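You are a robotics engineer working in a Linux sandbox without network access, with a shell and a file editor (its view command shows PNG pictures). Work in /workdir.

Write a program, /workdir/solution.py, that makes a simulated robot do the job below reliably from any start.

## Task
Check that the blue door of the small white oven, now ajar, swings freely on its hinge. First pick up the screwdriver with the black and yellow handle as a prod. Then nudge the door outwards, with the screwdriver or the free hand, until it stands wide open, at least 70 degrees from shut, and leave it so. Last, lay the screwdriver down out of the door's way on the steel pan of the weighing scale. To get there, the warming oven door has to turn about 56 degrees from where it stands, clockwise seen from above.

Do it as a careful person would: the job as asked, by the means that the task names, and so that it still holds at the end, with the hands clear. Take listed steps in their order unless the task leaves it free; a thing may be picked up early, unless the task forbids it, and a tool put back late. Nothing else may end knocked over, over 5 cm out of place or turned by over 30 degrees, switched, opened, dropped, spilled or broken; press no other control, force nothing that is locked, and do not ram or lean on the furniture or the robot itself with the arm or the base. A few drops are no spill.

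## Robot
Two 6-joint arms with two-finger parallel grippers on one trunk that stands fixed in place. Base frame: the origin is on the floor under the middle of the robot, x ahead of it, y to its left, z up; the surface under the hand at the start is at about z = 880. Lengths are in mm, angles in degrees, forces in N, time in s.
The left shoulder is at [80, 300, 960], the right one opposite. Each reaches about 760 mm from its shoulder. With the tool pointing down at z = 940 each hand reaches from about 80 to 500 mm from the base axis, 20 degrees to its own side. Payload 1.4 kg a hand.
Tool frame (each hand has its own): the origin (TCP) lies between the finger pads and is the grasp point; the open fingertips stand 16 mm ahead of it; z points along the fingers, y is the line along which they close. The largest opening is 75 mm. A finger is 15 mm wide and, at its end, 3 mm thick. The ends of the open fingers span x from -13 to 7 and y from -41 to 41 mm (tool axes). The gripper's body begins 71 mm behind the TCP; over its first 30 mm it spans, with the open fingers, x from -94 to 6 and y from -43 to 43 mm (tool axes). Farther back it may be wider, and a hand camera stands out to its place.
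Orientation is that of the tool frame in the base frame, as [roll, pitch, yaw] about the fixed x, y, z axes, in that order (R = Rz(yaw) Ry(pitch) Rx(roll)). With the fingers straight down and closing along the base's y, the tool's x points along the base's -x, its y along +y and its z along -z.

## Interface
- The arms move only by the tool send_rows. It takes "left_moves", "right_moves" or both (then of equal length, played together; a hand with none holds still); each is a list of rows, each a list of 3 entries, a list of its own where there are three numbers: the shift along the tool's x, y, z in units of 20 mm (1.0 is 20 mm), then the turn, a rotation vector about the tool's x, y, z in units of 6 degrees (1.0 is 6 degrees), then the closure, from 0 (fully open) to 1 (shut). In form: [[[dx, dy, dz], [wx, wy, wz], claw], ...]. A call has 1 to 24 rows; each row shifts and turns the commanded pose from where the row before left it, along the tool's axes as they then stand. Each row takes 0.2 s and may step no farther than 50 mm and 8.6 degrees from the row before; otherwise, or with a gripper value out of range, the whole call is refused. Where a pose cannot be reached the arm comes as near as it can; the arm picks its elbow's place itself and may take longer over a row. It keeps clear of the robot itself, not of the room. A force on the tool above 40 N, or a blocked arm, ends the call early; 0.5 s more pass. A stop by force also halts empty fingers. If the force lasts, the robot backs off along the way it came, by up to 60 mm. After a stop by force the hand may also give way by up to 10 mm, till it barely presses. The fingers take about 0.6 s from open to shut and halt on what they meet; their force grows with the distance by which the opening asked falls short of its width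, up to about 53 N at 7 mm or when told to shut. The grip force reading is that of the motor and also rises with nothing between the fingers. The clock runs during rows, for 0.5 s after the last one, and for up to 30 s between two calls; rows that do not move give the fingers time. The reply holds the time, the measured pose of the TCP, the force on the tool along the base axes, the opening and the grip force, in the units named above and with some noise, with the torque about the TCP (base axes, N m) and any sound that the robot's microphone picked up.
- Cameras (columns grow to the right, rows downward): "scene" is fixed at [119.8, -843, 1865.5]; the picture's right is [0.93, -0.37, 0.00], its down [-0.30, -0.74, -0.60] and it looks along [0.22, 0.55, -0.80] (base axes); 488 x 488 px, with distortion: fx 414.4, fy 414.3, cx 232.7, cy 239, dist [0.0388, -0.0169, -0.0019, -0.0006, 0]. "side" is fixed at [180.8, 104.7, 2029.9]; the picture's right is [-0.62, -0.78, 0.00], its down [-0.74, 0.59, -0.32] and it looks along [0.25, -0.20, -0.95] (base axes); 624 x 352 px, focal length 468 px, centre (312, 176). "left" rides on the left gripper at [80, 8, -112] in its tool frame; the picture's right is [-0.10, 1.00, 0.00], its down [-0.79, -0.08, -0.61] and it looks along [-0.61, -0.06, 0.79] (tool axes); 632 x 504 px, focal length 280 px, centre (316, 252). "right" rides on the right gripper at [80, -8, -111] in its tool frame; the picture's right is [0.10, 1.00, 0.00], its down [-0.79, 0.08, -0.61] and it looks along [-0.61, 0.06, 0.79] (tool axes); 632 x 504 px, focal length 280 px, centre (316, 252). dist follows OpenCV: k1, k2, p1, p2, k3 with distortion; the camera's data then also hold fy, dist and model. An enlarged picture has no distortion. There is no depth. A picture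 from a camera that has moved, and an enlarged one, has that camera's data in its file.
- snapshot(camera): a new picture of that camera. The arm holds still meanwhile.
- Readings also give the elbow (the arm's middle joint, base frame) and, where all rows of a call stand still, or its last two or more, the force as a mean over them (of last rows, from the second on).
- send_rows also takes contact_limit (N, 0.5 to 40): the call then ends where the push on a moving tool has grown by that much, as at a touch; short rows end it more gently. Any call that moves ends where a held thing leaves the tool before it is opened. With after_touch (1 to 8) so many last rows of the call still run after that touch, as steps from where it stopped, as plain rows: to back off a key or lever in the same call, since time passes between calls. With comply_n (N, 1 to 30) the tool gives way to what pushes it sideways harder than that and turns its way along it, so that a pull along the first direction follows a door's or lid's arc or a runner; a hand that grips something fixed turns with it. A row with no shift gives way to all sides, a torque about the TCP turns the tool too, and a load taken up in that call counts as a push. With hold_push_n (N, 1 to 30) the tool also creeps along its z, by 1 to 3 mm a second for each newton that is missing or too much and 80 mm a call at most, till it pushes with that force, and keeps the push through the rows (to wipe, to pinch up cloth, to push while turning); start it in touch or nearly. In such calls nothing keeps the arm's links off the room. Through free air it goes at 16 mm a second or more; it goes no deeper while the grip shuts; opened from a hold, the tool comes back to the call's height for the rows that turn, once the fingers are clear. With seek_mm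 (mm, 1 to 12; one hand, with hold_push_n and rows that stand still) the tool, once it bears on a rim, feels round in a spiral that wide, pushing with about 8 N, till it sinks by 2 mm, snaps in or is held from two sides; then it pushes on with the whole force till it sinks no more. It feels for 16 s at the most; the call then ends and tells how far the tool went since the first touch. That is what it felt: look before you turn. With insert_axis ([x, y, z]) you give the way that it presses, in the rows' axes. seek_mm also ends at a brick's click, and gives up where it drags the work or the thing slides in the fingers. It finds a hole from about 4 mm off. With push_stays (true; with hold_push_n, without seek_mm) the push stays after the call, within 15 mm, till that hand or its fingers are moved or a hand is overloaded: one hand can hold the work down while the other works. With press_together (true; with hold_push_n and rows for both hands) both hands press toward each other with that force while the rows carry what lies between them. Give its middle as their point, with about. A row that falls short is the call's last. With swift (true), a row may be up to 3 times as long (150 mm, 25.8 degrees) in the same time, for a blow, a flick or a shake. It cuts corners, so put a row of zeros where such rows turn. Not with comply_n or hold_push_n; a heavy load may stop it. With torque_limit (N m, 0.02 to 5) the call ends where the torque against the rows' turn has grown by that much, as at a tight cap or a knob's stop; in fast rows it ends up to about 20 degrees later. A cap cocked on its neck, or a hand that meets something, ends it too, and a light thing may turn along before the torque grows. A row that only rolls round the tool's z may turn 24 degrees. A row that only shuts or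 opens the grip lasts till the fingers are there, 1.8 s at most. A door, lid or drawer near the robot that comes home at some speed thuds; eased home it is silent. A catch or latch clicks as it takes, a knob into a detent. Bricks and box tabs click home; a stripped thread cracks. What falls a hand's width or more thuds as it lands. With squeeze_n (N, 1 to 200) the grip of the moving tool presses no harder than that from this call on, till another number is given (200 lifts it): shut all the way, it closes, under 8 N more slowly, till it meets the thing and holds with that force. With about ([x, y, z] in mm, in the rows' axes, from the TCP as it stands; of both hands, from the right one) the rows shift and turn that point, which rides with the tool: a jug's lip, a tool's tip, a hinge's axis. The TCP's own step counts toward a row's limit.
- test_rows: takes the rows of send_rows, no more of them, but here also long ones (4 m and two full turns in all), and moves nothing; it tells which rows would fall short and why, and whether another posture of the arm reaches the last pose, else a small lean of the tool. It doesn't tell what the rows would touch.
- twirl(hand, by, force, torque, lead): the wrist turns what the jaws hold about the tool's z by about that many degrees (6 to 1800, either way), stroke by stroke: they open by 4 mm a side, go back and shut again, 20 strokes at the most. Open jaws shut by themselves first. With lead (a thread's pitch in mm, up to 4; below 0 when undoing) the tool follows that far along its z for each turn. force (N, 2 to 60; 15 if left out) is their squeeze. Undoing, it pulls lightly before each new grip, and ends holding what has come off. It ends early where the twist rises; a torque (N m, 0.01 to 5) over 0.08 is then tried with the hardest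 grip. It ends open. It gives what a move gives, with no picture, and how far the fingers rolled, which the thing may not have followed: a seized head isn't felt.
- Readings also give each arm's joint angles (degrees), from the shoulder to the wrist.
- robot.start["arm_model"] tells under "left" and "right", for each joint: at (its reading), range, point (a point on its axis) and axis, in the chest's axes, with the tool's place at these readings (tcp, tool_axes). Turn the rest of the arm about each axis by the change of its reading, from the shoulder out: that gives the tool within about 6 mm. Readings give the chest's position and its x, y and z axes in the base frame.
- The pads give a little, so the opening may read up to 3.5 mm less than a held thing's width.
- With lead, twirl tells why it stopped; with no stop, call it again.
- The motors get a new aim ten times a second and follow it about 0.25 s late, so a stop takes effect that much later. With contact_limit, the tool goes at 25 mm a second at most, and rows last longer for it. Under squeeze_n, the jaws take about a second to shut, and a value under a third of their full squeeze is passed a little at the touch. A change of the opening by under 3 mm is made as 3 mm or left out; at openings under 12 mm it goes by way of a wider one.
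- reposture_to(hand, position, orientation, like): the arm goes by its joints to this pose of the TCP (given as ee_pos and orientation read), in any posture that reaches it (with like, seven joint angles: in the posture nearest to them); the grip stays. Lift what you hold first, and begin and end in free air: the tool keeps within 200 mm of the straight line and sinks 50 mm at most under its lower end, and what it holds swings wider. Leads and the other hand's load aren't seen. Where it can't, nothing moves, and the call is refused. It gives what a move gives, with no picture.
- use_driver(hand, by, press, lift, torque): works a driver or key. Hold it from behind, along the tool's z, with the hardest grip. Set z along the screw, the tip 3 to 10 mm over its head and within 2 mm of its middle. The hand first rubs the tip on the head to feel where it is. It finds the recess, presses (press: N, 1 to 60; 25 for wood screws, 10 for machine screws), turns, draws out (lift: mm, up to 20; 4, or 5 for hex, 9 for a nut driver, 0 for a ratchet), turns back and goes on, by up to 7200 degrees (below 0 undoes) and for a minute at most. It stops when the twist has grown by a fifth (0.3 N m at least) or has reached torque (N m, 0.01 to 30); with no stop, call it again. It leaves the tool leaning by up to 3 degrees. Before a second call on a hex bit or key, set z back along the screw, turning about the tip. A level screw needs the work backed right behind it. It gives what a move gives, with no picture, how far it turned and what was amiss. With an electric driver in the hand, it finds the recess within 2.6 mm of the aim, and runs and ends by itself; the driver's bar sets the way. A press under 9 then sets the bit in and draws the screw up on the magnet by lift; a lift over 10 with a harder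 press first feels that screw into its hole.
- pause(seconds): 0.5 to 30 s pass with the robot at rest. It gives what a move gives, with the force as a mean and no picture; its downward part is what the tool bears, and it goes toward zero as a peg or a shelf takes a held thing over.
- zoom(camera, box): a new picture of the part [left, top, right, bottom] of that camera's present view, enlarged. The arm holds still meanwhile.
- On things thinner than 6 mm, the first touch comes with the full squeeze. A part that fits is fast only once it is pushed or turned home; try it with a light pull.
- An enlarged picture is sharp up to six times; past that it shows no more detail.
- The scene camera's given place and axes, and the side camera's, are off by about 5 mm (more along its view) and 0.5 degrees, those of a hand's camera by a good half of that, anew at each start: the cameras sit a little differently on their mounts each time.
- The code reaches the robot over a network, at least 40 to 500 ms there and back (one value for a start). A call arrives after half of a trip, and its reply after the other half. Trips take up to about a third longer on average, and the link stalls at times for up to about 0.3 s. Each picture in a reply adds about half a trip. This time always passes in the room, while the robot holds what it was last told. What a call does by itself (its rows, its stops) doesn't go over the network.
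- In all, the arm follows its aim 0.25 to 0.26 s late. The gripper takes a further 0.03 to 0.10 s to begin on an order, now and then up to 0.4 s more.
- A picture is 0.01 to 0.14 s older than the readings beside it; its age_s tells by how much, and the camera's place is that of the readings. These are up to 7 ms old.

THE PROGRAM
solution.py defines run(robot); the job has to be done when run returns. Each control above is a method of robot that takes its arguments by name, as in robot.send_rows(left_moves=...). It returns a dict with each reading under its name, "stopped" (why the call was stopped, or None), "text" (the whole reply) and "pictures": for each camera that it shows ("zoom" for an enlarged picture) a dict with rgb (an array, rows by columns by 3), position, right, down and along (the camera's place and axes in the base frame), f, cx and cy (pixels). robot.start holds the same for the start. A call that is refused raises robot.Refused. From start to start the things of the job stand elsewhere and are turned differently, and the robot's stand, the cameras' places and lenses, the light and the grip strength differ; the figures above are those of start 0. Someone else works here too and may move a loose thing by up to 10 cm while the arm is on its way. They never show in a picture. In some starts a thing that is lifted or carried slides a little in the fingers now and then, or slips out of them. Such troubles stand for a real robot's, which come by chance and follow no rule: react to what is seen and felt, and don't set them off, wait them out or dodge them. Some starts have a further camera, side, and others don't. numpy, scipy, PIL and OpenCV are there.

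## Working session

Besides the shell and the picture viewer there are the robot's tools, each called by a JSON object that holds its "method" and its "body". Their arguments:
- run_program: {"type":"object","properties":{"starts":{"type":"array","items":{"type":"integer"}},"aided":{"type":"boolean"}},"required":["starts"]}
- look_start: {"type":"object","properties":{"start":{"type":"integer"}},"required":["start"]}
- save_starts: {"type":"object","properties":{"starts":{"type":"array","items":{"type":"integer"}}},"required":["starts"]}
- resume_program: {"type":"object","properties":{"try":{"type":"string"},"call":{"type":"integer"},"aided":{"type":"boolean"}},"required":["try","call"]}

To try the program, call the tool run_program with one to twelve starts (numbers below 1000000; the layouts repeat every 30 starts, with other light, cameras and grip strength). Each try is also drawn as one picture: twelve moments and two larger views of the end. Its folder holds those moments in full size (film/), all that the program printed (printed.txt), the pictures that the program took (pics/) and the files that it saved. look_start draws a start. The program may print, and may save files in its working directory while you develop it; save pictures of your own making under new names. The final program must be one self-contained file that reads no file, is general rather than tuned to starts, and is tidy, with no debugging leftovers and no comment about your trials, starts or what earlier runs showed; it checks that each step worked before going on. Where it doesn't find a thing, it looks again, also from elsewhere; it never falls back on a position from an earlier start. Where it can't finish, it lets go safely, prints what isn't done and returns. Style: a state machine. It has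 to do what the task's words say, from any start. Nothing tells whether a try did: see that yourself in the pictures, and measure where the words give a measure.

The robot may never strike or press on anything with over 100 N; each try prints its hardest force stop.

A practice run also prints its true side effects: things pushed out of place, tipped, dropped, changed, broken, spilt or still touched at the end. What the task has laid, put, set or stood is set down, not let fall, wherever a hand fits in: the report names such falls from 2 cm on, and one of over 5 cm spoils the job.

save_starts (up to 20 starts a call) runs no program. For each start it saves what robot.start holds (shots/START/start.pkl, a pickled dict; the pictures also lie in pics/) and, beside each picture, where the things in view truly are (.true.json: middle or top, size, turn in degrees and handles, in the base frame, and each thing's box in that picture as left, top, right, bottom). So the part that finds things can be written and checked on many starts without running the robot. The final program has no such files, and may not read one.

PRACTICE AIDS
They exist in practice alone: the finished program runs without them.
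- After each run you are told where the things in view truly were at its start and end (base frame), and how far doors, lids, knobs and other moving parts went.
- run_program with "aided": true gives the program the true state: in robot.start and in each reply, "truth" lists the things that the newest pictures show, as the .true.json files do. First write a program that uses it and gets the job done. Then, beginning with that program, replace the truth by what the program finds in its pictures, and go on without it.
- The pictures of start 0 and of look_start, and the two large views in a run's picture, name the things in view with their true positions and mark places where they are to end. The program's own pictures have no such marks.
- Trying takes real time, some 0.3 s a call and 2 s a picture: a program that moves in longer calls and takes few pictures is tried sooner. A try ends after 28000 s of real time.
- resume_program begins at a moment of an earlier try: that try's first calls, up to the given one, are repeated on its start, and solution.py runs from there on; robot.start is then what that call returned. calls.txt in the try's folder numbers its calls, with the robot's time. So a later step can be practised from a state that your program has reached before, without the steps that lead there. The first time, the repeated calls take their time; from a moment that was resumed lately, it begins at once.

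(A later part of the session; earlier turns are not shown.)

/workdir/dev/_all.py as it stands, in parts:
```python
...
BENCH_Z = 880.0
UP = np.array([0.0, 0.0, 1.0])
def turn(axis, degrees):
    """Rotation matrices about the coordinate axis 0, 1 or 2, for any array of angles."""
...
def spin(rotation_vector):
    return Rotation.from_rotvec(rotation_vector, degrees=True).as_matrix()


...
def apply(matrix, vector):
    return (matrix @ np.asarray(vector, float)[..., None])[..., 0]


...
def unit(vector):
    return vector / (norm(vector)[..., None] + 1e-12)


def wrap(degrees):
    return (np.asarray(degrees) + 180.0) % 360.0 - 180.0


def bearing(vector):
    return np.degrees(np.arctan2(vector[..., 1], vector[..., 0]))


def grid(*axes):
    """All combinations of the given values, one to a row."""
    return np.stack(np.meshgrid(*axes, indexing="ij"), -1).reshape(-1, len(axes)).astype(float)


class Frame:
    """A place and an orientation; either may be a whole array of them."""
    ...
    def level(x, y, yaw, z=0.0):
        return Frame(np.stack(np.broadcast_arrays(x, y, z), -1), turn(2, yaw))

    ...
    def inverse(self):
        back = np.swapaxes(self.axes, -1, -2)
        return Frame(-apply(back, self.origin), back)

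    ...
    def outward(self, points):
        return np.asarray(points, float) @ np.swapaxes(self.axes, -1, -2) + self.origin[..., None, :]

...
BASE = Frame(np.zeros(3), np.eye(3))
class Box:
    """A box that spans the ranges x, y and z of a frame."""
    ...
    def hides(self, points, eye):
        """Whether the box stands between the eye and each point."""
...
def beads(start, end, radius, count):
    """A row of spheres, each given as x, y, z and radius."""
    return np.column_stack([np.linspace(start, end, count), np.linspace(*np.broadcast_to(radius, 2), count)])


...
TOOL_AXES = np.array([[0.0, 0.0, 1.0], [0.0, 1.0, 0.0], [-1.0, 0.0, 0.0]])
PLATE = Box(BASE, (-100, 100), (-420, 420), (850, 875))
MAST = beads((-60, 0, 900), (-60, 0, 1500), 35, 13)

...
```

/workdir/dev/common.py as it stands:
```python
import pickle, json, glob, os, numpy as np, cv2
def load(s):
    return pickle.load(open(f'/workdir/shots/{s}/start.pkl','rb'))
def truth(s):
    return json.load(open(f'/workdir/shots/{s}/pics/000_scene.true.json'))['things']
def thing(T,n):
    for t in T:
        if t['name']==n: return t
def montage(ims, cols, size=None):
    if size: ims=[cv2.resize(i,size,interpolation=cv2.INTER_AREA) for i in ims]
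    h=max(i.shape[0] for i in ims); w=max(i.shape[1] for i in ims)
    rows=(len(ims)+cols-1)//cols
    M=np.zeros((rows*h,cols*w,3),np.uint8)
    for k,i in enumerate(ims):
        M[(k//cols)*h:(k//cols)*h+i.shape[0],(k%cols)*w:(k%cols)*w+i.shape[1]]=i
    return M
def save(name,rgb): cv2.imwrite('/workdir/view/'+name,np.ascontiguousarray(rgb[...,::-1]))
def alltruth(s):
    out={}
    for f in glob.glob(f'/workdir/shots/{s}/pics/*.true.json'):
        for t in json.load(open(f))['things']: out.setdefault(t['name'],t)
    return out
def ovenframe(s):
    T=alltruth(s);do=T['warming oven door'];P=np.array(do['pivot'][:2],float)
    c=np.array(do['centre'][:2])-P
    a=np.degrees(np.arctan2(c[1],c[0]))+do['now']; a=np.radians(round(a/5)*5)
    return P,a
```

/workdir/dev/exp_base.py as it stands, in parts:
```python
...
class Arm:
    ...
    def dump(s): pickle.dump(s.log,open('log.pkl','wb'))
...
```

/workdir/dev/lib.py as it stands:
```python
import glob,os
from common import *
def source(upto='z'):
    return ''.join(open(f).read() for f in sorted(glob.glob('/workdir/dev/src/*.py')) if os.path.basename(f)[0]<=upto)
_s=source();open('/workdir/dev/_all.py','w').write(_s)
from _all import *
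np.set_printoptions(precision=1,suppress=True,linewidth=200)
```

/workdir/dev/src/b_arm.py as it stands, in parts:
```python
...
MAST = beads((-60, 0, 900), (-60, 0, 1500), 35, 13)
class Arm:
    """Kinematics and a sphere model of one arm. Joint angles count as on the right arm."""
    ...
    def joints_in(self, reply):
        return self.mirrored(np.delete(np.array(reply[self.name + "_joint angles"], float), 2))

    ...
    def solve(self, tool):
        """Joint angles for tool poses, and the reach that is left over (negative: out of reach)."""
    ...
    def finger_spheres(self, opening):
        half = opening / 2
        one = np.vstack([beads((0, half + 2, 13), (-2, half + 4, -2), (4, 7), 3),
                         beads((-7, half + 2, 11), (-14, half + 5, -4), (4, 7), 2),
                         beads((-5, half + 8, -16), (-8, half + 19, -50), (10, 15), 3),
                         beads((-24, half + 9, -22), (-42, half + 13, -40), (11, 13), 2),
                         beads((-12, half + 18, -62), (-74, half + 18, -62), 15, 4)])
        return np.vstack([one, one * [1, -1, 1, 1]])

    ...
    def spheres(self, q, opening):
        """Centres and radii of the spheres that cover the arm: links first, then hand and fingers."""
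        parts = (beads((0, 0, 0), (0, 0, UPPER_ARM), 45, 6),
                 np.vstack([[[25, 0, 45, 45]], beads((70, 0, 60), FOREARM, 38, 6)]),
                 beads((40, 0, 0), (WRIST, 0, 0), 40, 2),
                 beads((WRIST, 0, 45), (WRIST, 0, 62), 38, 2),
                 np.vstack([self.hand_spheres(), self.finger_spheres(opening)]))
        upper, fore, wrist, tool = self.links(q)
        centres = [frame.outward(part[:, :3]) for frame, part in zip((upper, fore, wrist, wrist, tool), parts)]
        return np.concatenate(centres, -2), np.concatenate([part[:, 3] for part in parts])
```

View /workdir/view/m.png

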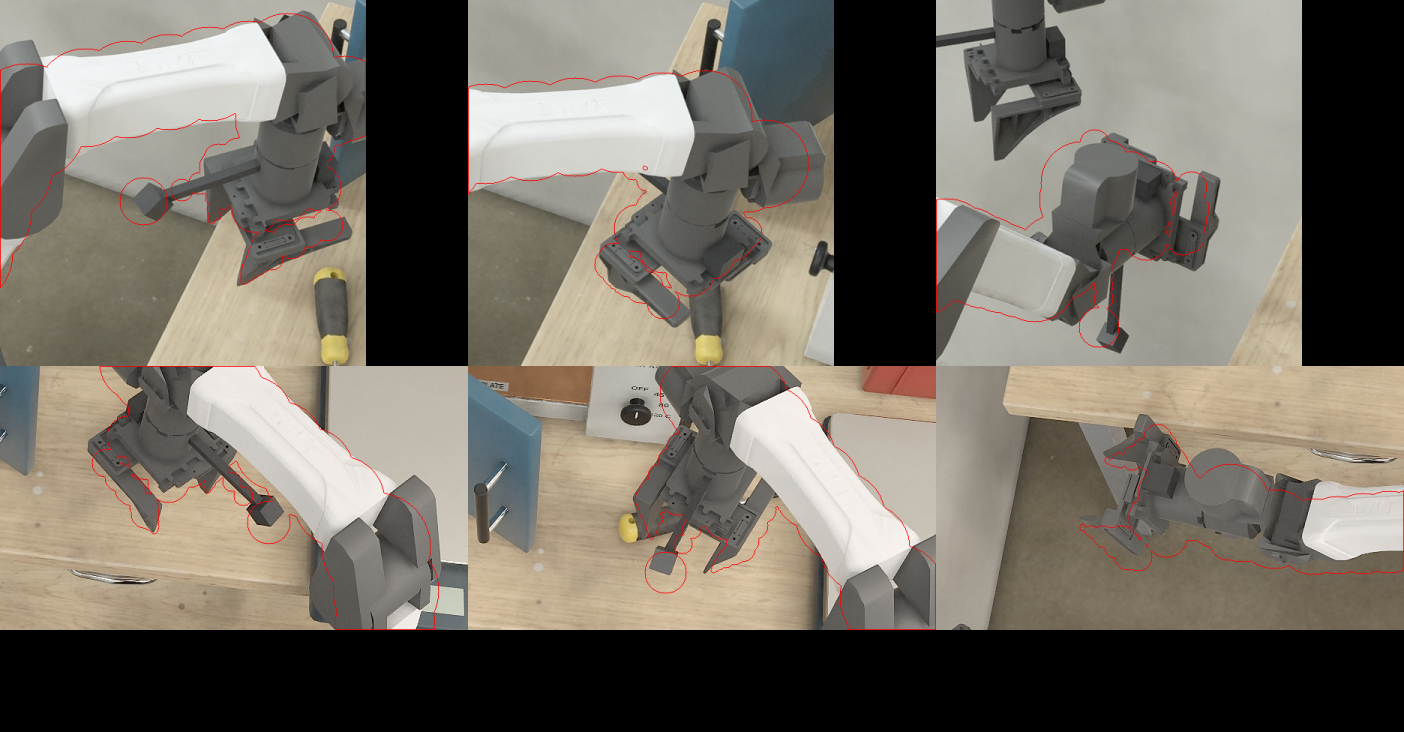

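```bash
cd /workdir/dev/src; sed -i 's/beads((-12, half + 18, -62), (-74, half + 18, -62), 15, 4)/beads((-12, half + 18, -62), (-80, half + 18, -62), 15, 5)/; s/(WRIST, 0, 62), 38, 2/(WRIST, 0, 68), 38, 2/' b_arm.py
cat > d_views.py <<'E'
# ------------------------------------------------------------------------------------- pictures

Edges = namedtuple("Edges", "view locate normals looks")


class View:
    """A picture with its camera. Colours are kept as yellowness, brightness and redness (logarithmic)."""

    def __init__(self, picture, correction=BASE):
        given = Frame(picture["position"], np.column_stack([picture[k] for k in ("right", "down", "along")]))
        self.frame = correction @ given
        self.focal = np.array([picture["f"], picture.get("fy", picture["f"])], float)
        self.centre = np.array([picture["cx"], picture["cy"]], float) - 0.5
        self.lens = np.array(picture.get("dist", np.zeros(5)), float)
        red, green, blue = np.log(np.moveaxis(np.asarray(picture["rgb"], np.float32), -1, 0) + 12.0)
        self.colour = np.dstack([(red + green) / 2 - blue, (red + green + blue) / 3, red - green])
        self.colour = cv2.GaussianBlur(self.colour, (0, 0), 0.7)
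        self.size = np.array(self.colour.shape[1::-1])
        self.open = np.ones(self.colour.shape[:2], np.float32)

    def depth(self, points):
        return self.frame.inward(points)[..., 2]

    def pixels(self, points, frame=None):
        p = (frame or self.frame).inward(points)
        x, y = np.moveaxis(np.clip(p[..., :2] / np.maximum(p[..., 2:], 1e-3), -20, 20), -1, 0)
        k1, k2, p1, p2, k3 = self.lens
        r2 = np.minimum(x * x + y * y, 1.5)
        gain = 1 + r2 * (k1 + r2 * (k2 + r2 * k3))
        bent = [x * gain + 2 * p1 * x * y + p2 * (r2 + 2 * x * x), y * gain + 2 * p2 * x * y + p1 * (r2 + 2 * y * y)]
        return np.stack(bent, -1) * self.focal + self.centre

    def on_level(self, pixels, z):
        """Where the rays through these pixels meet the height z."""
        flat = (np.reshape(pixels, (-1, 1, 2)) - self.centre) / self.focal
        flat = cv2.undistortPoints(flat, np.eye(3), self.lens)[:, 0]
        rays = np.column_stack([flat, np.ones(len(flat))]) @ self.frame.axes.T
        return self.frame.origin + rays * ((z - self.frame.origin[2]) / np.minimum(rays[:, 2], -0.02))[:, None]

    def cover(self, centres, radii):
        """Marks the parts of the picture that these spheres hide."""
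        depth = self.depth(centres)
        front = depth > radii + 5.0
        for pixel, size in zip(self.pixels(centres[front]), self.focal[0] * radii[front] / depth[front]):
            cv2.circle(self.open, (int(round(pixel[0])), int(round(pixel[1]))), int(size + 1), 0.0, -1)

    @staticmethod
    def sample(image, pixels):
        """Values of an image at these pixels, zero outside it."""
        flat = np.reshape(pixels, (-1, 2)).astype(np.float32)
        padded = np.pad(flat, ((0, 512 - len(flat) % 512), (0, 0))).reshape(-1, 512, 2)
        values = cv2.remap(image, padded, None, cv2.INTER_LINEAR, borderMode=cv2.BORDER_CONSTANT)
        return values.reshape((-1,) + image.shape[2:])[:len(flat)].reshape(pixels.shape[:-1] + image.shape[2:])

    def shows(self, points, boxes=()):
        seen = self.sample(self.open, self.pixels(points)) > 0.99
        for box in boxes:
            seen &= ~box.hides(points, self.frame.origin)
        return seen

    def find_edges(self, pixels, normals, looks, reach):
        """Searches along each normal for a colour step (inside minus outside) that has the expected look."""
        steps = np.arange(-reach - 2, reach + 3)
        line = pixels[:, None] + steps[:, None] * normals[:, None]
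        value = (self.sample(self.colour, line) * looks[:, None]).sum(-1)
        clear = self.sample(self.open, line) > 0.99
        rise = (value[:, :-2] - value[:, 2:]) * (clear[:, :-2] & clear[:, 2:])
        near = np.exp(-0.5 * (steps[2:-2] / (reach + 0.5)) ** 2)
        best = np.argmax(rise[:, 1:-1] * near, 1) + 1
        left, peak, right = (rise[np.arange(len(best)), best + k] for k in (-1, 0, 1))
        offset = steps[best + 1] + np.clip(0.5 * (left - right) / np.minimum(left - 2 * peak + right, -1e-6), -1, 1)
        return offset, np.clip((peak - 0.03) / 0.12, 0.0, 1.0)


def fit_edges(outline, guess, mean, spread, reaches):
    """Adjusts parameters until the edges that outline(parameters) predicts lie on those in the pictures.

    The parameters are held near mean as far as spread says. Returns them with the share of the
    predicted edge points that were found, and the number of these points.
    """
    params, mean, spread = (np.array(v, float) for v in (guess, mean, spread))
    share, count = 0.0, 0
    for reach in reaches:
        groups = [edges for edges in outline(params) if len(edges.normals)]
        if not groups:
            return params, 0.0, 0

        def across(p):
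            return np.concatenate([(edges.locate(p) * edges.normals).sum(1) for edges in groups])

        found = [e.view.find_edges(e.locate(params), e.normals, e.looks, reach) for e in groups]
        offset, strength = (np.concatenate(part) for part in zip(*found))
        now = across(params)
        slope = np.column_stack([(across(params + 0.01 * step) - now) / 0.01 for step in np.diag(spread)])
        prior, change = (mean - params) / spread, np.zeros(len(params))
        for width in np.geomspace(reach, max(0.8, reach / 5), 6):
            weight = 0.3 * strength / (1 + ((offset - slope @ change) / width) ** 2) ** 2 / max(1.0, width / 2) ** 2
            change = np.linalg.solve((slope.T * weight) @ slope + np.eye(len(params)),
                                     (slope.T * weight) @ offset + prior)
        params = params + change * spread
        share, count = np.mean((np.abs(offset - slope @ change) < 1.5) & (strength > 0.3)), len(offset)
    return params, share, count


def box_outline(view, box, others, spacing=12.0):
    """Points on the visible outline of a box, in its frame, with their outward normals in the picture."""
    eye = box.frame.inward(view.frame.origin)
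    ends = np.array([box.low, box.high])
    faces = np.array([eye < box.low, eye > box.high])
    points, ways = [np.empty((0, 3))], [np.empty((0, 3))]
    for axis, a, b in grid(range(3), range(2), range(2)).astype(int):
        i, j = (axis + 1) % 3, (axis + 2) % 3
        run = np.arange(box.low[axis] + spacing, box.high[axis] - 0.6 * spacing, spacing)
        if faces[a, i] != faces[b, j]:
            edge = np.empty((len(run), 3))
            edge[:, axis], edge[:, i], edge[:, j] = run, ends[a, i], ends[b, j]
            points.append(edge)
            ways.append(np.tile(np.eye(3)[axis], (len(run), 1)))
    points, ways = np.vstack(points), np.vstack(ways)
    seen = view.shows(box.frame.outward(points), others)
    points, ways = points[seen], ways[seen]
    here = view.pixels(box.frame.outward(points))
    normals = unit(view.pixels(box.frame.outward(points + ways)) - here)[:, ::-1] * [1, -1]
    inward = view.pixels(box.frame.outward(points + unit(ends.mean(0) - points))) - here
    return points, -normals * np.sign((normals * inward).sum(1))[:, None]


def box_edges(view, shapes, params, looks, camera=None):
    """Edges of the boxes shapes(params) that have a look; camera(params) may give the camera's frame."""
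    boxes = shapes(params)
    parts = {name: box_outline(view, boxes[name], [b for n, b in boxes.items() if n != name]) for name in looks}

    def locate(p):
        moved = shapes(p)
        points = np.vstack([moved[name].frame.outward(part[0]) for name, part in parts.items()])
        return view.pixels(points, camera(p) if camera else None)

    return Edges(view, locate, np.vstack([part[1] for part in parts.values()]),
                 np.vstack([np.tile(looks[name], (len(part[0]), 1)) for name, part in parts.items()]))


def nudged(frame, pivot, six):
    """A frame turned about a pivot by the last three of six numbers and shifted by the first three."""
    rotation = spin(six[3:])
    return Frame(pivot + six[:3] + rotation @ (frame.origin - pivot), rotation @ frame.axes)


E
cd ..; cat > calib.py <<'E'
from lib import *
import sys
D=dict(dx0=0,dx1=338,dy0=-10,dy1=10,dz0=895,dz1=1180, ox0=0,ox1=345,oy0=12,oy1=330,oz0=895,oz1=1180, cx1=447,cy0=-10,
  px0=-100,px1=100,py=420,pz0=850,pz1=875, sx=150,sy=180,sz1=912,sz0=884, nx=140,ny0=-100,ny1=170,nz0=922)
if os.path.exists('dims.json'): D.update(json.load(open('dims.json')))
keys=list(D)
def mk(s,D):
    P,a=ovenframe(s);a=np.degrees(a);T=alltruth(s);F=Frame.level(P[0],P[1],a);G=Frame.level(P[0],P[1],a-30)
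    sc=T['parts scale'];S=Frame.level(sc['centre'][0],sc['centre'][1],sc['yaw']+90)
    d=type('d',(),D)
    return dict(door=Box(G,(d.dx0,d.dx1),(d.dy0,d.dy1),(d.dz0,d.dz1)),body=Box(F,(d.ox0,d.ox1+5),(d.oy0,d.oy1),(d.oz0,d.oz1)),
      column=Box(F,(d.ox1,d.cx1),(d.cy0,d.oy1),(d.oz0,d.oz1)),plate=Box(BASE,(d.px0,d.px1),(-d.py,d.py),(d.pz0,d.pz1)),
      scale=Box(S,(-d.sx,d.sx),(-d.sy,d.sy),(d.sz0,d.sz1)),pan=Box(S,(-d.nx,d.nx),(d.ny0,d.ny1),(d.nz0,930)))
looks=dict(door=(-1,0,0),body=(-1,1,0),column=(-1,1,0),plate=(-1,-.5,0),scale=(-.7,-.5,0),pan=(0,.7,0))
def mkview(s,c):
    d=load(s);v=View(d['pictures'][c])
    for h in ['left','right']:
        a=Arm(h,d);C,R=a.spheres(a.joints_in(d),75);v.cover(C,R+12);b=beads(a.foot,a.foot-80*UP,55,3);v.cover(b[:,:3],b[:,3])
    v.cover(MAST[:,:3],MAST[:,3]+10)
    return v
if __name__=='__main__':
  views={(s,c):mkview(s,c) for s in range(40) for c in ['scene','side']};cams={k:np.zeros(6) for k in views}
  sig=np.array([5,5,5,.5,.5,.5])
  for it,reach in enumerate([int(x) for x in sys.argv[1:]]):
    H=np.eye(len(keys))/30**2;g=np.zeros(len(keys));sh=[]
    for k,v in views.items():
        B=mk(k[0],D);cam=lambda p:nudged(v.frame,v.frame.origin,p)
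        cams[k],share,n=fit_edges(lambda p:[box_edges(v,lambda p:B,p,looks,cam)],cams[k],np.zeros(6),sig,[8,4,3] if it==0 else [3]);sh.append(share)
        # linearise in the dimensions
        parts={n:box_outline(v,B[n],[b for m,b in B.items() if m!=n]) for n in looks}
        fr={n:(p[0]-B[n].low)/(B[n].high-B[n].low) for n,p in parts.items()}
        N=np.vstack([p[1] for p in parts.values()]);LK=np.vstack([np.tile(looks[n],(len(p[0]),1)) for n,p in parts.items()])
        def loc(B,p): return v.pixels(np.vstack([B[n].frame.outward(B[n].low+fr[n]*(B[n].high-B[n].low)) for n in looks]),cam(p))
        uv=loc(B,cams[k]);off,st=v.find_edges(uv,N,LK,reach)
        Jc=np.column_stack([((loc(B,cams[k]+.01*e)-uv)*N).sum(1)/.01 for e in np.diag(sig)])
        if k[1]=='scene': Bs=[mk(k[0],{**D,q:D[q]+.1}) for q in keys]
        Jd=np.column_stack([((loc(b,cams[k])-uv)*N).sum(1)/.1 for b in Bs])
        w=.3*st/(1+(off/(reach/2.5))**2)**2
        A=(Jc.T*w)@Jc+np.eye(6);Bm=(Jc.T*w)@Jd;gc=(Jc.T*w)@off-cams[k]/sig
        H+=(Jd.T*w)@Jd-Bm.T@np.linalg.solve(A,Bm);g+=(Jd.T*w)@off-Bm.T@np.linalg.solve(A,gc)
    dl=np.linalg.solve(H,g)*1.3
    for q,x in zip(keys,dl): D[q]=round(D[q]+x,1)
    print(it,'share %.2f'%np.mean(sh),'cam rms',np.sqrt(np.mean(np.array(list(cams.values()))**2,0)).round(2),'max step %.1f'%np.abs(dl).max())
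  print({k:float(v) for k,v in D.items()});json.dump(D,open('dims.json','w'))
  ims=[]
  for k in [(0,'scene'),(12,'scene'),(35,'scene'),(1,'side'),(13,'side'),(5,'side')]:
    v=views[k];im=cv2.resize(load(k[0])['pictures'][k[1]]['rgb'],None,fx=2,fy=2);B=mk(k[0],D)
    e=box_edges(v,lambda p:B,cams[k],looks,lambda p:nudged(v.frame,v.frame.origin,p))
    for u in e.locate(cams[k]): cv2.circle(im,(int(u[0]*2+1),int(u[1]*2+1)),2,(255,0,255),-1)
    ims.append(im)
  save('m.png',cv2.resize(np.vstack([np.hstack(ims[:3]),cv2.resize(np.hstack(ims[3:]),(976*3,550))]),None,fx=.62,fy=.62,interpolation=cv2.INTER_AREA))
E
rm -f dims.json; time python3 calib.py 10 10 8 8 6 6 4 4 3 3
```

```text
0 share 0.57 cam rms [2.3 2.8 2.6 0.3 0.2 0.3] max step 28.4
1 share 0.73 cam rms [3.1 2.9 3.4 0.2 0.3 0.3] max step 35.7
2 share 0.75 cam rms [2.4 3.2 4.  0.2 0.3 0.3] max step 5.0
3 share 0.76 cam rms [2.1 3.1 3.7 0.2 0.2 0.3] max step 3.7
4 share 0.75 cam rms [2.1 3.1 3.7 0.2 0.2 0.3] max step 2.4
5 share 0.75 cam rms [2.  3.1 3.6 0.2 0.2 0.3] max step 1.8
6 share 0.75 cam rms [2.  3.1 3.6 0.2 0.2 0.3] max step 1.2
7 share 0.75 cam rms [2.  3.  3.6 0.2 0.2 0.3] max step 1.2
8 share 0.75 cam rms [2.  3.  3.6 0.2 0.2 0.3] max step 0.7
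9 share 0.75 cam rms [2.  3.  3.5 0.2 0.2 0.3] max step 0.7
{'dx0': 3.1, 'dx1': 334.5, 'dy0': -8.8, 'dy1': 9.0, 'dz0': 904.7, 'dz1': 1175.3, 'ox0': 1.4, 'ox1': 341.5, 'oy0': 10.5, 'oy1': 330.7, 'oz0': 897.2, 'oz1': 1179.5, 'cx1': 450.3, 'cy0': -9.1, 'px0': -78.3, 'px1': 117.0, 'py': 432.1, 'pz0': 797.0, 'pz1': 859.4, 'sx': 147.6, 'sy': 178.0, 'sz1': 926.8, 'sz0': 888.1, 'nx': 143.0, 'ny0': -106.1, 'ny1': 172.7, 'nz0': 915.7}
real	0m16.655s
user	0m16.105s
sys	0m0.650s
```

View /workdir/view/m.png

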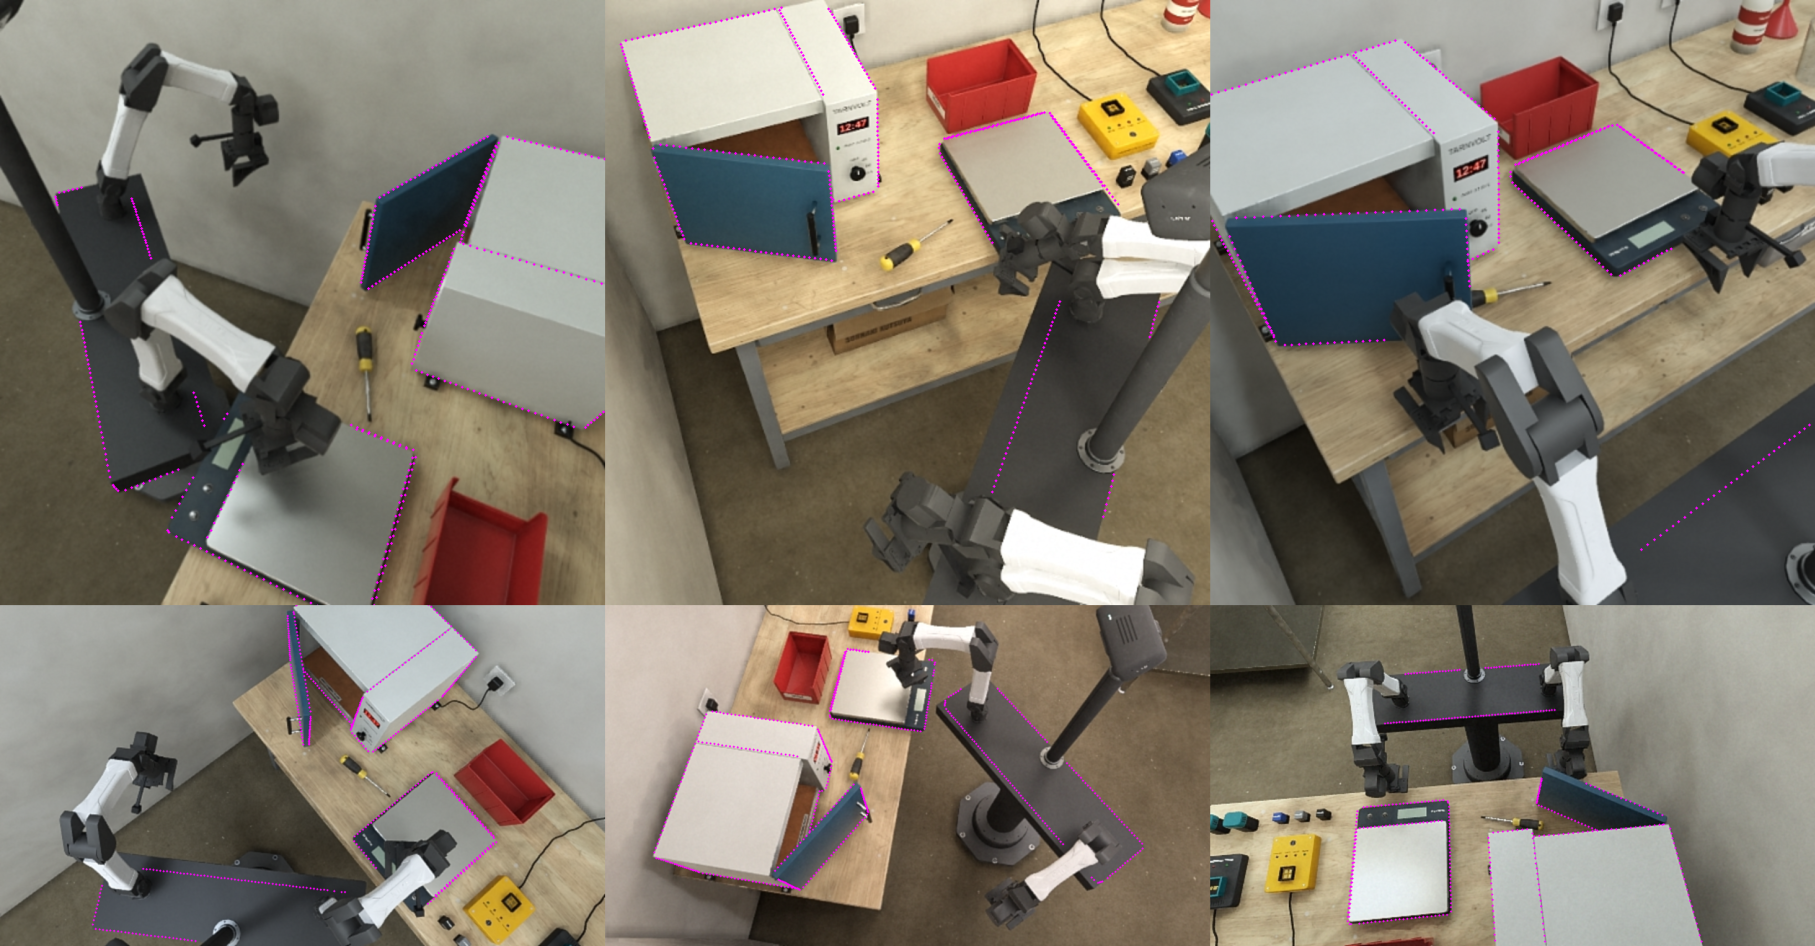

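```bash
cd /workdir/dev; python3 - <<'E'
import json
D=json.load(open('dims.json'));D.update(px1=165,pz0=822,pz1=858,py=432);json.dump(D,open('dims.json','w'))
E
sed -i "s/body=Box(F,(d.ox0,d.ox1+5)/body=Box(F,(d.ox0,d.cx1)/; s/column=Box(F,(d.ox1,d.cx1),(d.cy0,d.oy1)/column=Box(F,(d.ox1,d.cx1),(d.cy0,d.oy0+3)/" calib.py; python3 calib.py 10 8 8 6 6 4 4 3 3 3 3 | tail -2
cat > colours.py <<'E'
from calib import *
rows=[]
for s in range(40):
  for c in ['scene','side']:
    v=mkview(s,c);B=mk(s,D);T=alltruth(s);sd=T['flat screwdriver'];d=turn(2,sd['yaw'])[:,0];C=np.array(sd['centre'])
    def col(P):
        P=np.array(P,float).reshape(-1,3);ok=v.shows(P,[B['body'],B['column']])
        return np.median(v.sample(v.colour,v.pixels(P[ok])),0) if ok.any() else np.full(3,np.nan)
    F=B['body'].frame;S=B['pan'].frame
    rows.append([col(B['door'].frame.outward(grid(range(100,300,20),[0],range(950,1150,20)))),col(F.outward(grid(range(300,600,20),range(-250,-50,20),[880]))),
     col(S.outward(grid(range(-120,120,20),range(-80,150,20),[930]))),col(S.outward(grid(range(-130,130,10),[-125,-160],[918]))),col(F.outward(grid(range(50,400,20),range(50,300,20),[1180])))])
rows=np.array(rows);np.set_printoptions(precision=2)
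for i,n in enumerate(['door','wood','pan','strip','oven']):
    print(n,*np.nanpercentile(rows[:,i],[0,5,50,95,100],0).T)
    print('   -wood',*np.nanpercentile(rows[:,i]-rows[:,1],[0,5,50,95,100],0).T)
E
python3 colours.py
```

```text
10 share 0.82 cam rms [2.2 2.9 3.6 0.2 0.2 0.3] max step 0.0
{'dx0': 2.9, 'dx1': 334.4, 'dy0': -9.1, 'dy1': 8.8, 'dz0': 904.7, 'dz1': 1175.2, 'ox0': 1.2, 'ox1': 340.4, 'oy0': 10.4, 'oy1': 330.6, 'oz0': 897.1, 'oz1': 1179.7, 'cx1': 450.2, 'cy0': -9.1, 'px0': -78.4, 'px1': 162.4, 'py': 432.1, 'pz0': 796.7, 'pz1': 859.3, 'sx': 147.8, 'sy': 178.0, 'sz1': 926.4, 'sz0': 888.1, 'nx': 142.9, 'ny0': -106.1, 'ny1': 172.7, 'nz0': 915.7}
door [-0.45 -0.37 -0.25 -0.14 -0.09] [3.55 3.65 4.15 4.51 4.57] [-0.46 -0.39 -0.26 -0.15 -0.08]
   -wood [-0.72 -0.7  -0.56 -0.43 -0.39] [-1.33 -1.27 -0.85 -0.55 -0.51] [-0.56 -0.52 -0.4  -0.27 -0.25]
wood [0.17 0.23 0.3  0.38 0.42] [4.73 4.79 4.99 5.15 5.23] [0.04 0.09 0.13 0.18 0.22]
   -wood [0. 0. 0. 0. 0.] [0. 0. 0. 0. 0.] [0. 0. 0. 0. 0.]
pan [-0.05 -0.    0.07  0.17  0.19] [4.79 4.88 5.07 5.3  5.49] [-0.08 -0.03  0.02  0.07  0.1 ]
   -wood [-0.29 -0.25 -0.22 -0.21 -0.18] [-0.11 -0.02  0.08  0.26  0.39] [-0.16 -0.13 -0.11 -0.09 -0.07]
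strip [-0.27 -0.21 -0.12 -0.02  0.05] [3.87 4.   4.22 4.57 4.72] [-0.23 -0.18 -0.13 -0.05  0.  ]
   -wood [-0.48 -0.46 -0.42 -0.36 -0.29] [-1.2  -0.98 -0.78 -0.45 -0.35] [-0.3  -0.29 -0.26 -0.21 -0.2 ]
oven [-0.09 -0.03  0.02  0.1   0.14] [5.1  5.13 5.3  5.44 5.48] [-0.1  -0.05 -0.01  0.04  0.08]
   -wood [-0.31 -0.3  -0.28 -0.25 -0.23] [0.2  0.23 0.31 0.42 0.62] [-0.16 -0.15 -0.14 -0.13 -0.12]
```

```bash
cd /workdir/dev
cd src; python3 - <<'E'
s=open('b_arm.py').read()
s=s.replace("PLATE = Box(BASE, (-100, 100), (-420, 420), (850, 875))\nMAST = beads((-60, 0, 900), (-60, 0, 1500), 35, 13)","PLATE = Box(BASE, (-78, 162), (-432, 432), (797, 859))\nMAST = beads((-40, 0, 880), (-40, 0, 1540), 38, 12)")
open('b_arm.py','w').write(s)
E
cat > c_things.py <<'E'
# ------------------------------------------------------------------------------------ the things

DOOR_AJAR, DOOR_REQUIRED, DOOR_AIM = 30.0, 70.0, 86.0
DOOR_WIDTH, DOOR_HALF_THICKNESS = 334.0, 9.0
PAN_Z = BENCH_Z + 50.0

# The screwdriver's frame: origin in the middle of the black grip, x towards the blade.
BUTT, CAP_END, NECK, COLLAR_END, BLADE, TIP = -52.0, -32.0, 31.0, 55.0, 145.0, 161.0
PROFILE = np.array([(-38.0, 14.0), (-33.5, 16.3), (-28.0, 16.6), (-14.0, 16.6), (0.0, 16.3), (10.0, 15.7),
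                    (20.0, 14.2), (31.0, 12.3), (38.0, 13.0), (42.0, 13.2), (45.0, 10.0)])
REST_HEIGHT = 15.5
DRIVER_SPHERES = np.vstack([beads((-35, 0, 0), (42, 0, 0), (16.5, 13.5), 6), beads((65, 0, 0), (TIP - 3, 0, 0), 4, 7)])


def handle_radius(x):
    return np.interp(x, *PROFILE.T)


def driver_frame(x, y, z, yaw, dip=0.0):
    return Frame(np.stack(np.broadcast_arrays(x, y, z), -1), turn(2, yaw) @ turn(1, dip))


def door_frame(oven, angle):
    """The door's frame: x from the hinge to the free edge, y towards the inner side."""
    return oven @ Frame(np.zeros(3), turn(2, -np.asarray(angle, float)))


def door_box(frame):
    return Box(frame, (3, DOOR_WIDTH), (-DOOR_HALF_THICKNESS, DOOR_HALF_THICKNESS), (BENCH_Z + 25, BENCH_Z + 295))


def oven_boxes(oven, angle):
    """The oven's frame has its origin under the hinge, x along the shut door and y into the oven."""
    height = (BENCH_Z + 17, BENCH_Z + 300)
    return {"door": door_box(door_frame(oven, angle)),
            "body": Box(oven, (1, 450), (10, 331), height),
            "panel": Box(oven, (340, 450), (-9, 13), height)}


def scale_boxes(scale):
    """The scale's frame has its origin under the middle of the pan, and y away from the keys."""
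    return {"scale": Box(scale, (-148, 148), (-212, 145), (BENCH_Z + 8, BENCH_Z + 34)),
            "pan": Box(scale, (-142, 142), (-139, 139), (BENCH_Z + 36, PAN_Z))}


E
cat > e_finders.py <<'E'
# ------------------------------------------------------------------------------- finding things

OVEN_LOOKS = {"door": (-1.0, 0.0, -0.5), "body": (-1.0, 1.0, 0.0), "panel": (-1.0, 1.0, 0.0), "plate": (-1.0, -0.5, 0.0)}
SCALE_LOOKS = {"scale": (-0.7, -0.5, 0.0), "pan": (-0.5, 0.7, 0.0)}
CAMERA_ERROR = np.array([4.0, 4.0, 5.0, 0.4, 0.4, 0.4])


def ramp(value, low, high):
    return np.clip((value - low) / (high - low), 0.0, 1.0).astype(np.float32)


def wood_colour(view):
    """The colour of the bench top in this picture; other colours are judged against it."""
    colours = view.colour[::3, ::3][view.open[::3, ::3] > 0.5]
    bright = colours[colours[:, 1] > np.percentile(colours[:, 1], 90) - 0.7]
    warm = bright[(bright[:, 0] > 0.15) & (bright[:, 0] < 0.65)]
    if len(warm) < 50:
        return np.array([0.3, np.median(bright[:, 1]), 0.13])
    return np.median(warm[warm[:, 0] > np.percentile(warm[:, 0], 80) - 0.1], 0)


def blobs(mask, most):
    """Middles of the largest patches in a mask."""
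    _, _, stats, middles = cv2.connectedComponentsWithStats(mask.astype(np.uint8))
    order = np.argsort(-stats[1:, cv2.CC_STAT_AREA])[:most] + 1
    return middles[order[stats[order, cv2.CC_STAT_AREA] >= 4]]


def door_evidence(view):
    """Positive where the picture is as blue as the door, negative where it is not."""
    colour = view.colour - wood_colour(view)
    return (ramp(-(colour[..., 0] + colour[..., 2]) / 2, 0.27, 0.39) * 2 - 1) * view.open


def door_scores(view, frames, others=()):
    """How much blue each of these door poses would explain, in door areas."""
    evidence = door_evidence(view)
    for box in others:
        corners = view.pixels(box.corners()).astype(np.int32)
        evidence[(evidence < 0) & (cv2.fillConvexPoly(np.zeros_like(evidence), cv2.convexHull(corners), 1.0) > 0)] = 0
    evidence = cv2.resize(evidence, None, fx=0.25, fy=0.25, interpolation=cv2.INTER_AREA)
    corners = door_box(frames).corners()
    area = DOOR_WIDTH * 270.0 * (view.focal[0] / 4 / view.depth(corners).mean()) ** 2
    mask, scores = np.zeros(evidence.shape, np.uint8), []
    for outline in np.round(((view.pixels(corners) + 0.5) / 4 - 0.5) * 16).astype(np.int32):
        mask[:] = 0
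        cv2.fillConvexPoly(mask, cv2.convexHull(outline), 1, shift=4)
        scores.append(evidence[mask > 0].sum())
    return np.array(scores) / area


def find_oven(views):
    """The oven's frame, the door's angle, and a correction for each fixed camera; None if not found."""
    seeds = np.vstack([view.on_level(blobs(cv2.erode(door_evidence(view), np.ones((3, 3))) > 0, 2), BENCH_Z + 160)
                       for view in views if (cv2.erode(door_evidence(view), np.ones((5, 5))) > 0).any()] + [np.empty((0, 3))])
    if not len(seeds):
        return None
    poses = np.vstack([grid(x + np.arange(-80, 81, 40), y + np.arange(-80, 81, 40), range(0, 180, 12)) for x, y, _ in seeds])
    middle = Frame((-DOOR_WIDTH / 2, 0.0, 0.0), np.eye(3))
    for step in (np.array([15, 15, 4]), np.array([6, 6, 2]), None):
        scores = sum(door_scores(view, Frame.level(*poses.T) @ middle) for view in views)
        best = poses[np.argmax(scores)]
        if step is not None:
            poses = best + grid(*[range(-3, 4)] * 3) * step
    if scores.max() < 0.08:
        return None

    # A slab looks the same from both ends; the hinge is at the end that puts the robot before the oven.
    doors = [Frame.level(best[0], best[1], best[2] + flip) @ middle for flip in (0, 180)]
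    door = min(doors, key=lambda frame: door_frame(frame, -DOOR_AJAR).inward(np.zeros(3))[1])

    def shapes(p):
        return {**oven_boxes(Frame.level(*p[:3]), p[3]), "plate": PLATE}

    def camera(i):
        return lambda p: nudged(views[i].frame, views[i].frame.origin, p[4 + 6 * i:10 + 6 * i])

    def outline(p):
        return [box_edges(view, shapes, p, OVEN_LOOKS, camera(i)) for i, view in enumerate(views)]

    guess = np.r_[door.origin[:2], bearing(door.axes[:, 0]) + DOOR_AJAR, DOOR_AJAR, np.zeros(6 * len(views))]
    spread = np.r_[40.0, 40.0, 6.0, 3.0, np.tile(CAMERA_ERROR, len(views))]
    p, share, _ = fit_edges(outline, guess, guess, spread, (12, 10, 7, 5, 3, 3))
    if share < 0.4:
        return None
    return Frame.level(*p[:3]), p[3], [camera(i)(p) @ view.frame.inverse() for i, view in enumerate(views)]


def find_door_angle(views, oven):
    """The door's angle from shut; None if the door does not show well enough."""
    angles = np.arange(0.0, 106.0, 2.0)
    body = oven_boxes(oven, 0.0)["body"]
    scores = sum(door_scores(view, door_frame(oven, angles), [body]) for view in views)
    guess = [angles[np.argmax(scores)]]

    def outline(p):
        return [box_edges(view, lambda q: oven_boxes(oven, q[0]), p, {"door": OVEN_LOOKS["door"]}) for view in views]

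    p, share, count = fit_edges(outline, guess, guess, [3.0], (8, 5, 3))
    return float(p[0]) if share > 0.4 and count >= 15 else None


def find_scale(views, oven, angle):
    """The scale's frame, from its grey pan, dark key strip and the wood round it; None if not found."""
    parts = ((grid(range(-110, 111, 44), range(-110, 111, 44), [PAN_Z]), 0),
             (grid(range(-130, 131, 26), (-155, -198), [BENCH_Z + 34]), 1),
             (np.vstack([grid((-175, 175), range(-180, 141, 64), [PAN_Z - 20]), grid(range(-120, 121, 60), [175], [PAN_Z - 20])]), 2))
    blocks = list(oven_boxes(oven, angle).values())
    maps, seeds = [], [np.empty((0, 3))]
    for view in views:
        colour = view.colour - wood_colour(view)
        grey = ramp(-colour[..., 0], 0.08, 0.16)
        pan = grey * ramp(colour[..., 1], -0.55, -0.3)
        strip = ramp(-(colour[..., 0] + colour[..., 2]) / 2, 0.2, 0.27) * ramp(-colour[..., 1], 0.15, 0.35)
        visible = view.open.copy()
        for box in blocks:
            cv2.fillConvexPoly(visible, cv2.convexHull(view.pixels(box.corners()).astype(np.int32)), 0.0)
        maps.append([(2 * likeness - 1) * visible for likeness in (pan, strip, 1 - pan)])
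        middles = blobs(strip * visible > 0.5, 5)
        if len(middles):
            seeds.append(view.on_level(middles, BENCH_Z + 34))
    poses = [np.empty((0, 3))]
    for seed in np.vstack(seeds):
        x, y, yaw = grid(range(-120, 121, 40), (140, 175, 210), range(0, 360, 10)).T
        poses.append(np.column_stack([(seed + apply(turn(2, yaw), np.column_stack([x, y, 0 * x])))[:, :2], yaw]))
    poses = np.vstack(poses)
    if not len(poses):
        return None
    for step in (np.array([10, 10, 3]), np.array([4, 4, 1]), None):
        frames = Frame.level(*poses.T)
        scores = sum(view.sample(image[k], view.pixels(frames.outward(points))).mean(-1)
                     for view, image in zip(views, maps) for points, k in parts)
        best = poses[np.argmax(scores)]
        if step is not None:
            poses = best + grid(*[range(-3, 4)] * 3) * step

    def shapes(p):
        return {**scale_boxes(Frame.level(*p)), **oven_boxes(oven, angle)}

    p, share, count = fit_edges(lambda q: [box_edges(view, shapes, q, SCALE_LOOKS) for view in views],
                                best, best, (20.0, 20.0, 5.0), (8, 5, 3, 3))
    return Frame.level(*p) if scores.max() > 0.8 and share > 0.4 and count >= 30 else None


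def driver_surface(view, frames, x, around, extra=0.0, radius=None):
    """Points on the screwdriver at x along it, turned by the angle around from the side that faces the camera."""
    centres = frames.outward(np.column_stack([x, 0 * x, 0 * x]))
    axis = frames.axes[..., None, :, 0]
    beside = unit(np.cross(axis, centres - view.frame.origin))
    facing = np.cross(axis, beside)
    radius = ((handle_radius(x) if radius is None else radius) + extra + 0 * x)[:, None]
    return centres + radius * (np.cos(np.radians(around))[:, None] * facing + np.sin(np.radians(around))[:, None] * beside)


def driver_colours(view):
    """How yellow and how black each pixel is."""
    colour = view.colour - wood_colour(view)
    yellow = ramp(colour[..., 0], 0.12, 0.28) * ramp(colour[..., 1], -1.3, -0.9) * ramp(-colour[..., 2], -0.3, -0.15)
    return yellow, ramp(-colour[..., 1], 0.2, 0.5) * (1 - yellow)


def driver_scores(view, frames, colours, blocks=()):
    """How well each pose of the screwdriver agrees with the picture: up to 3 for the handle, 1 for the shaft."""
    yellow, black = colours

    def mean(image, xs, angles, extra=0.0):
        points = driver_surface(view, frames, *grid(xs, angles).T, extra)
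        return (view.sample(image, view.pixels(points)) * view.shows(points, blocks)).mean(-1)

    face = (-40, 0, 40)
    score = (mean(2 * yellow - 1, (-41, -36), face) + mean(2 * yellow - 1, (36, 42), face)
             + mean(2 * black - 1, (-25, -12, 0, 12, 24), face)
             - mean(yellow + 0.3 * black, (-38, -20, 0, 20, 40), (-90, 90), 7.0))
    xs = np.arange(COLLAR_END + 12, TIP, 9.0)
    lines = [driver_surface(view, frames, xs, 0 * xs + 90, radius=r) for r in (0.0, -9.0, 9.0)]
    on, left, right = (view.sample(view.colour, view.pixels(line))[..., :2] for line in lines)
    seen = view.shows(lines[1], blocks) & view.shows(lines[2], blocks)
    ridge = np.sqrt(np.maximum((on - left) * (on - right), 0.0))
    return score + (ramp(ridge @ [1.0, 0.5], 0.02, 0.12) * seen).mean(-1)


def driver_edges(view, frame_of, params, blocks=()):
    """Edges of the screwdriver: the handle's outline, its two colour borders and the dark blade."""
    frame = frame_of(params)
    eye = view.frame.origin
    centres = frame.outward(np.column_stack([PROFILE[:, 0], np.zeros((len(PROFILE), 2))]))
    yellow_look, black_look = (0.7, 0.0, 0.0), (-0.3, -0.5, 0.0)
    points, outside, looks = [], [], []

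    x, around = grid(np.r_[-36, np.arange(-27, 28, 6), 36, 41], (-90, 90)).T
    points.append(driver_surface(view, frame, x, around))
    outside.append(driver_surface(view, frame, x, around, 1.0))
    looks += [black_look if CAP_END < at < NECK else yellow_look for at in x]

    sight = unit(frame.origin - eye)
    onward = unit(frame.axes[:, 0] - sight * (sight @ frame.axes[:, 0]))
    fan = np.radians(np.arange(-50, 51, 20))[:, None]
    for end, sign in ((0, -1.0), (-1, 1.0)):
        rays = sign * np.cos(fan) * onward + np.sin(fan) * np.cross(sight, onward)
        reach = ((rays @ (centres - centres[end]).T) + PROFILE[:, 1])
        widest = np.argmax(reach, 1)
        points.append(centres[widest] + rays * PROFILE[widest, 1:])
        outside.append(points[-1] + rays)
        looks += [yellow_look] * len(fan)

    around = np.arange(-50.0, 51.0, 20.0)
    for border, sign in ((CAP_END, 1.0), (NECK, -1.0)):
        points.append(driver_surface(view, frame, 0 * around + border, around))
        outside.append(points[-1] + sign * frame.axes[:, 0])
        looks += [(0.7, 0.3, 0.0)] * len(around)

    x, around = grid((BLADE + 4, BLADE + 8, BLADE + 12), (-90, 90)).T
    points += [driver_surface(view, frame, x, around, radius=2.5), frame.outward([[TIP, 0, 0]] * 3)]
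    outside += [driver_surface(view, frame, x, around, radius=3.5), frame.outward([[TIP + 1, 0, 0]] * 3)]
    looks += [black_look] * (len(x) + 3)

    points, outside, looks = np.vstack(points), np.vstack(outside), np.array(looks)
    seen = view.shows(points, blocks)
    local = frame.inward(points[seen])
    return Edges(view, lambda p: view.pixels(frame_of(p).outward(local)),
                 unit(view.pixels(outside[seen]) - view.pixels(points[seen])), looks[seen])


def fit_driver(view, frame_of, guess, mean, spread, blocks=()):
    """Fits the screwdriver's pose frame_of(parameters) to one picture."""
    size = view.focal[0] / max(view.depth(frame_of(guess).origin), 60.0)
    reaches = [int(max(2, round(mm * size))) for mm in (6, 4, 3, 2)]
    return fit_edges(lambda p: [driver_edges(view, frame_of, p, blocks)], guess, mean, spread, reaches)


def find_driver(view, heights, blocks, doubt):
    """The screwdriver lying at one of these heights, and how sure that is; None if it does not show.

    doubt gives how far (mm) its height and how far (degrees) its slope may be off in this camera.
    """
    colours = driver_colours(view)
    middles = blobs(colours[0] * view.open > 0.6, 14)
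    if not len(middles):
        return None
    found = []
    for height in heights:
        for seed in view.on_level(middles, height + 5.0):
            offset, yaw = grid((-40.0, 41.0), range(0, 360, 5)).T
            poses = np.column_stack([seed[:2] - offset[:, None] * turn(2, yaw)[:, :2, 0], 0 * yaw + height, yaw])
            scores = driver_scores(view, driver_frame(*poses.T), colours, blocks)
            found += [(scores[half].max(), poses[half][np.argmax(scores[half])]) for half in (offset < 0, offset > 0)]
    results = []
    for _, pose in sorted(found, key=lambda item: -item[0])[:5]:
        height = pose[2]
        for step in (1.0, 0.4):
            sight = unit(pose[:3] - view.frame.origin)
            moves = grid((-6, -3, 0, 3, 6), (-6, -3, 0, 3, 6), (-1.5, 0, 1.5), (-4, -2, 0, 2, 4)) * step
            poses = pose + moves * [1, 1, 0, 1] + moves[:, 2:3] * doubt[0] * np.r_[sight, 0.0]
            pose = poses[np.argmax(driver_scores(view, driver_frame(*poses.T), colours, blocks))]
        mean = np.r_[pose[:2], height, pose[3], 0.0]
        p, share, count = fit_driver(view, lambda q: driver_frame(*q), np.r_[pose, 0.0], mean,
                                     (20.0, 20.0, doubt[0], 8.0, doubt[1]), blocks)
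        results.append((driver_scores(view, driver_frame(*p), colours, blocks) + share, count, p))
    score, count, p = max(results, key=lambda item: item[0])
    return (driver_frame(*p), float(score)) if score > 2.2 and count >= 20 else None


E
cd ..; cat > t_vis.py <<'E'
from lib import *
import time,sys
def mkview(s,c,corr=BASE):
    d=load(s);v=View(d['pictures'][c],corr)
    for h in ['left','right']:
        a=Arm(h,d);C,R=a.spheres(a.joints_in(d),75);v.cover(C,R+6);b=beads(a.foot,a.foot-80*UP,50,3);v.cover(b[:,:3],b[:,3])
    v.cover(MAST[:,:3],MAST[:,3])
    return v
if __name__=='__main__':
  cams=sys.argv[1].split(',');E=[];verbose=len(sys.argv)>2
  for s in sorted(int(x) for x in os.listdir('../shots')):
    t0=time.time();P,a=ovenframe(s);T=alltruth(s);views=[mkview(s,c) for c in cams]
    r=find_oven(views)
    if r is None: print(s,'NO OVEN');continue
    ov,ang,corr=r;t1=time.time();views=[mkview(s,c,k) for c,k in zip(cams,corr)]
    F=Frame.level(P[0],P[1],np.degrees(a));eo=(ov.outward([[400,-50,0]])-F.outward([[400,-50,0]]))[0,:2]
    da=find_door_angle(views,ov);sc=find_scale(views,ov,ang);t2=time.time()
    pan=T['parts scale pan'];es=np.r_[sc.origin[:2]-pan['top'][:2],wrap(bearing(sc.axes[:,0])-pan['yaw']-90)] if sc else np.full(3,np.nan)
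    sd=T['flat screwdriver'];out=''
    for v in views:
        f=find_driver(v,[895.5,945.5],list(oven_boxes(ov,ang).values()),(1,1))
        ed=np.r_[f[0].outward([[55,0,0]])[0]-sd['centre'],wrap(bearing(f[0].axes[:,0])-sd['yaw']),f[1]] if f else np.full(5,np.nan);out+=' '+str(ed)
        if v is views[0]: e0=ed
    E.append(np.r_[eo,wrap(bearing(ov.axes[:,0])-np.degrees(a)),ang-30,(da or np.nan)-30,es,e0[:4],e0[:2]-eo])
    if verbose or not sc or not da or np.isnan(e0[0]) or np.nanmax(np.abs(E[-1]))>10: print(s,'oven',E[-1][:5],'scale',es,'sd',out,'%.1f %.1f %.1f'%(t1-t0,t2-t1,time.time()-t2))
  E=np.array(E);print('mean',np.nanmean(E,0));print('std ',np.nanstd(E,0));print('max ',np.nanmax(np.abs(E),0))
E
python3 t_vis.py scene
```

```text
0 oven [ 0.5 -0.8  0.5 -0.2 -0.2] scale [-0.3 -0.1 -0.2] sd  [-18.4 -19.8  50.5  -1.4   4.7] 0.1 0.1 0.2
5 oven [ 0.6 -1.2  0.1 -0.1 -7.8] scale [-1.4 -1.   0.1] sd  [-17.4  13.9  50.4  -1.9   3.5] 0.1 0.1 0.3
12 oven [ -2.8 -10.2  -0.3   0.2   0.2] scale [  3.3 -17.7  -0.9] sd  [-3.7 -7.7  0.4 -2.5  4.5] 0.1 0.1 0.4
21 oven [-0.7  0.2  0.5 -0.  -0. ] scale [nan nan nan] sd  [ 0.7  3.7  0.6 -2.1  3.5] 0.1 0.1 0.2
23 oven [ 0.3 -0.  -0.1  0.1  0.1] scale [-1.  0.  0.] sd  [nan nan nan nan nan] 0.1 0.1 0.2
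24 oven [ 2.5 -2.4 -0.   0.2  0.2] scale [ 0.5 -3.5 -0.2] sd  [ -7.7 -23.7  50.5   1.    4.8] 0.1 0.1 0.2
mean [-0.2  0.5  0.1  0.  -0.2  0.7  0.  -0.  -3.  -0.5  4.3 -1.2 -2.9 -1. ]
std  [ 1.3  3.3  0.2  0.2  1.2  2.5  4.5  0.3  4.4  6.1 13.3  2.1  4.6  5.8]
max  [ 3.  10.2  0.7  0.8  7.8  7.5 17.7  1.1 18.4 23.7 50.5  4.9 18.8 21.3]
```

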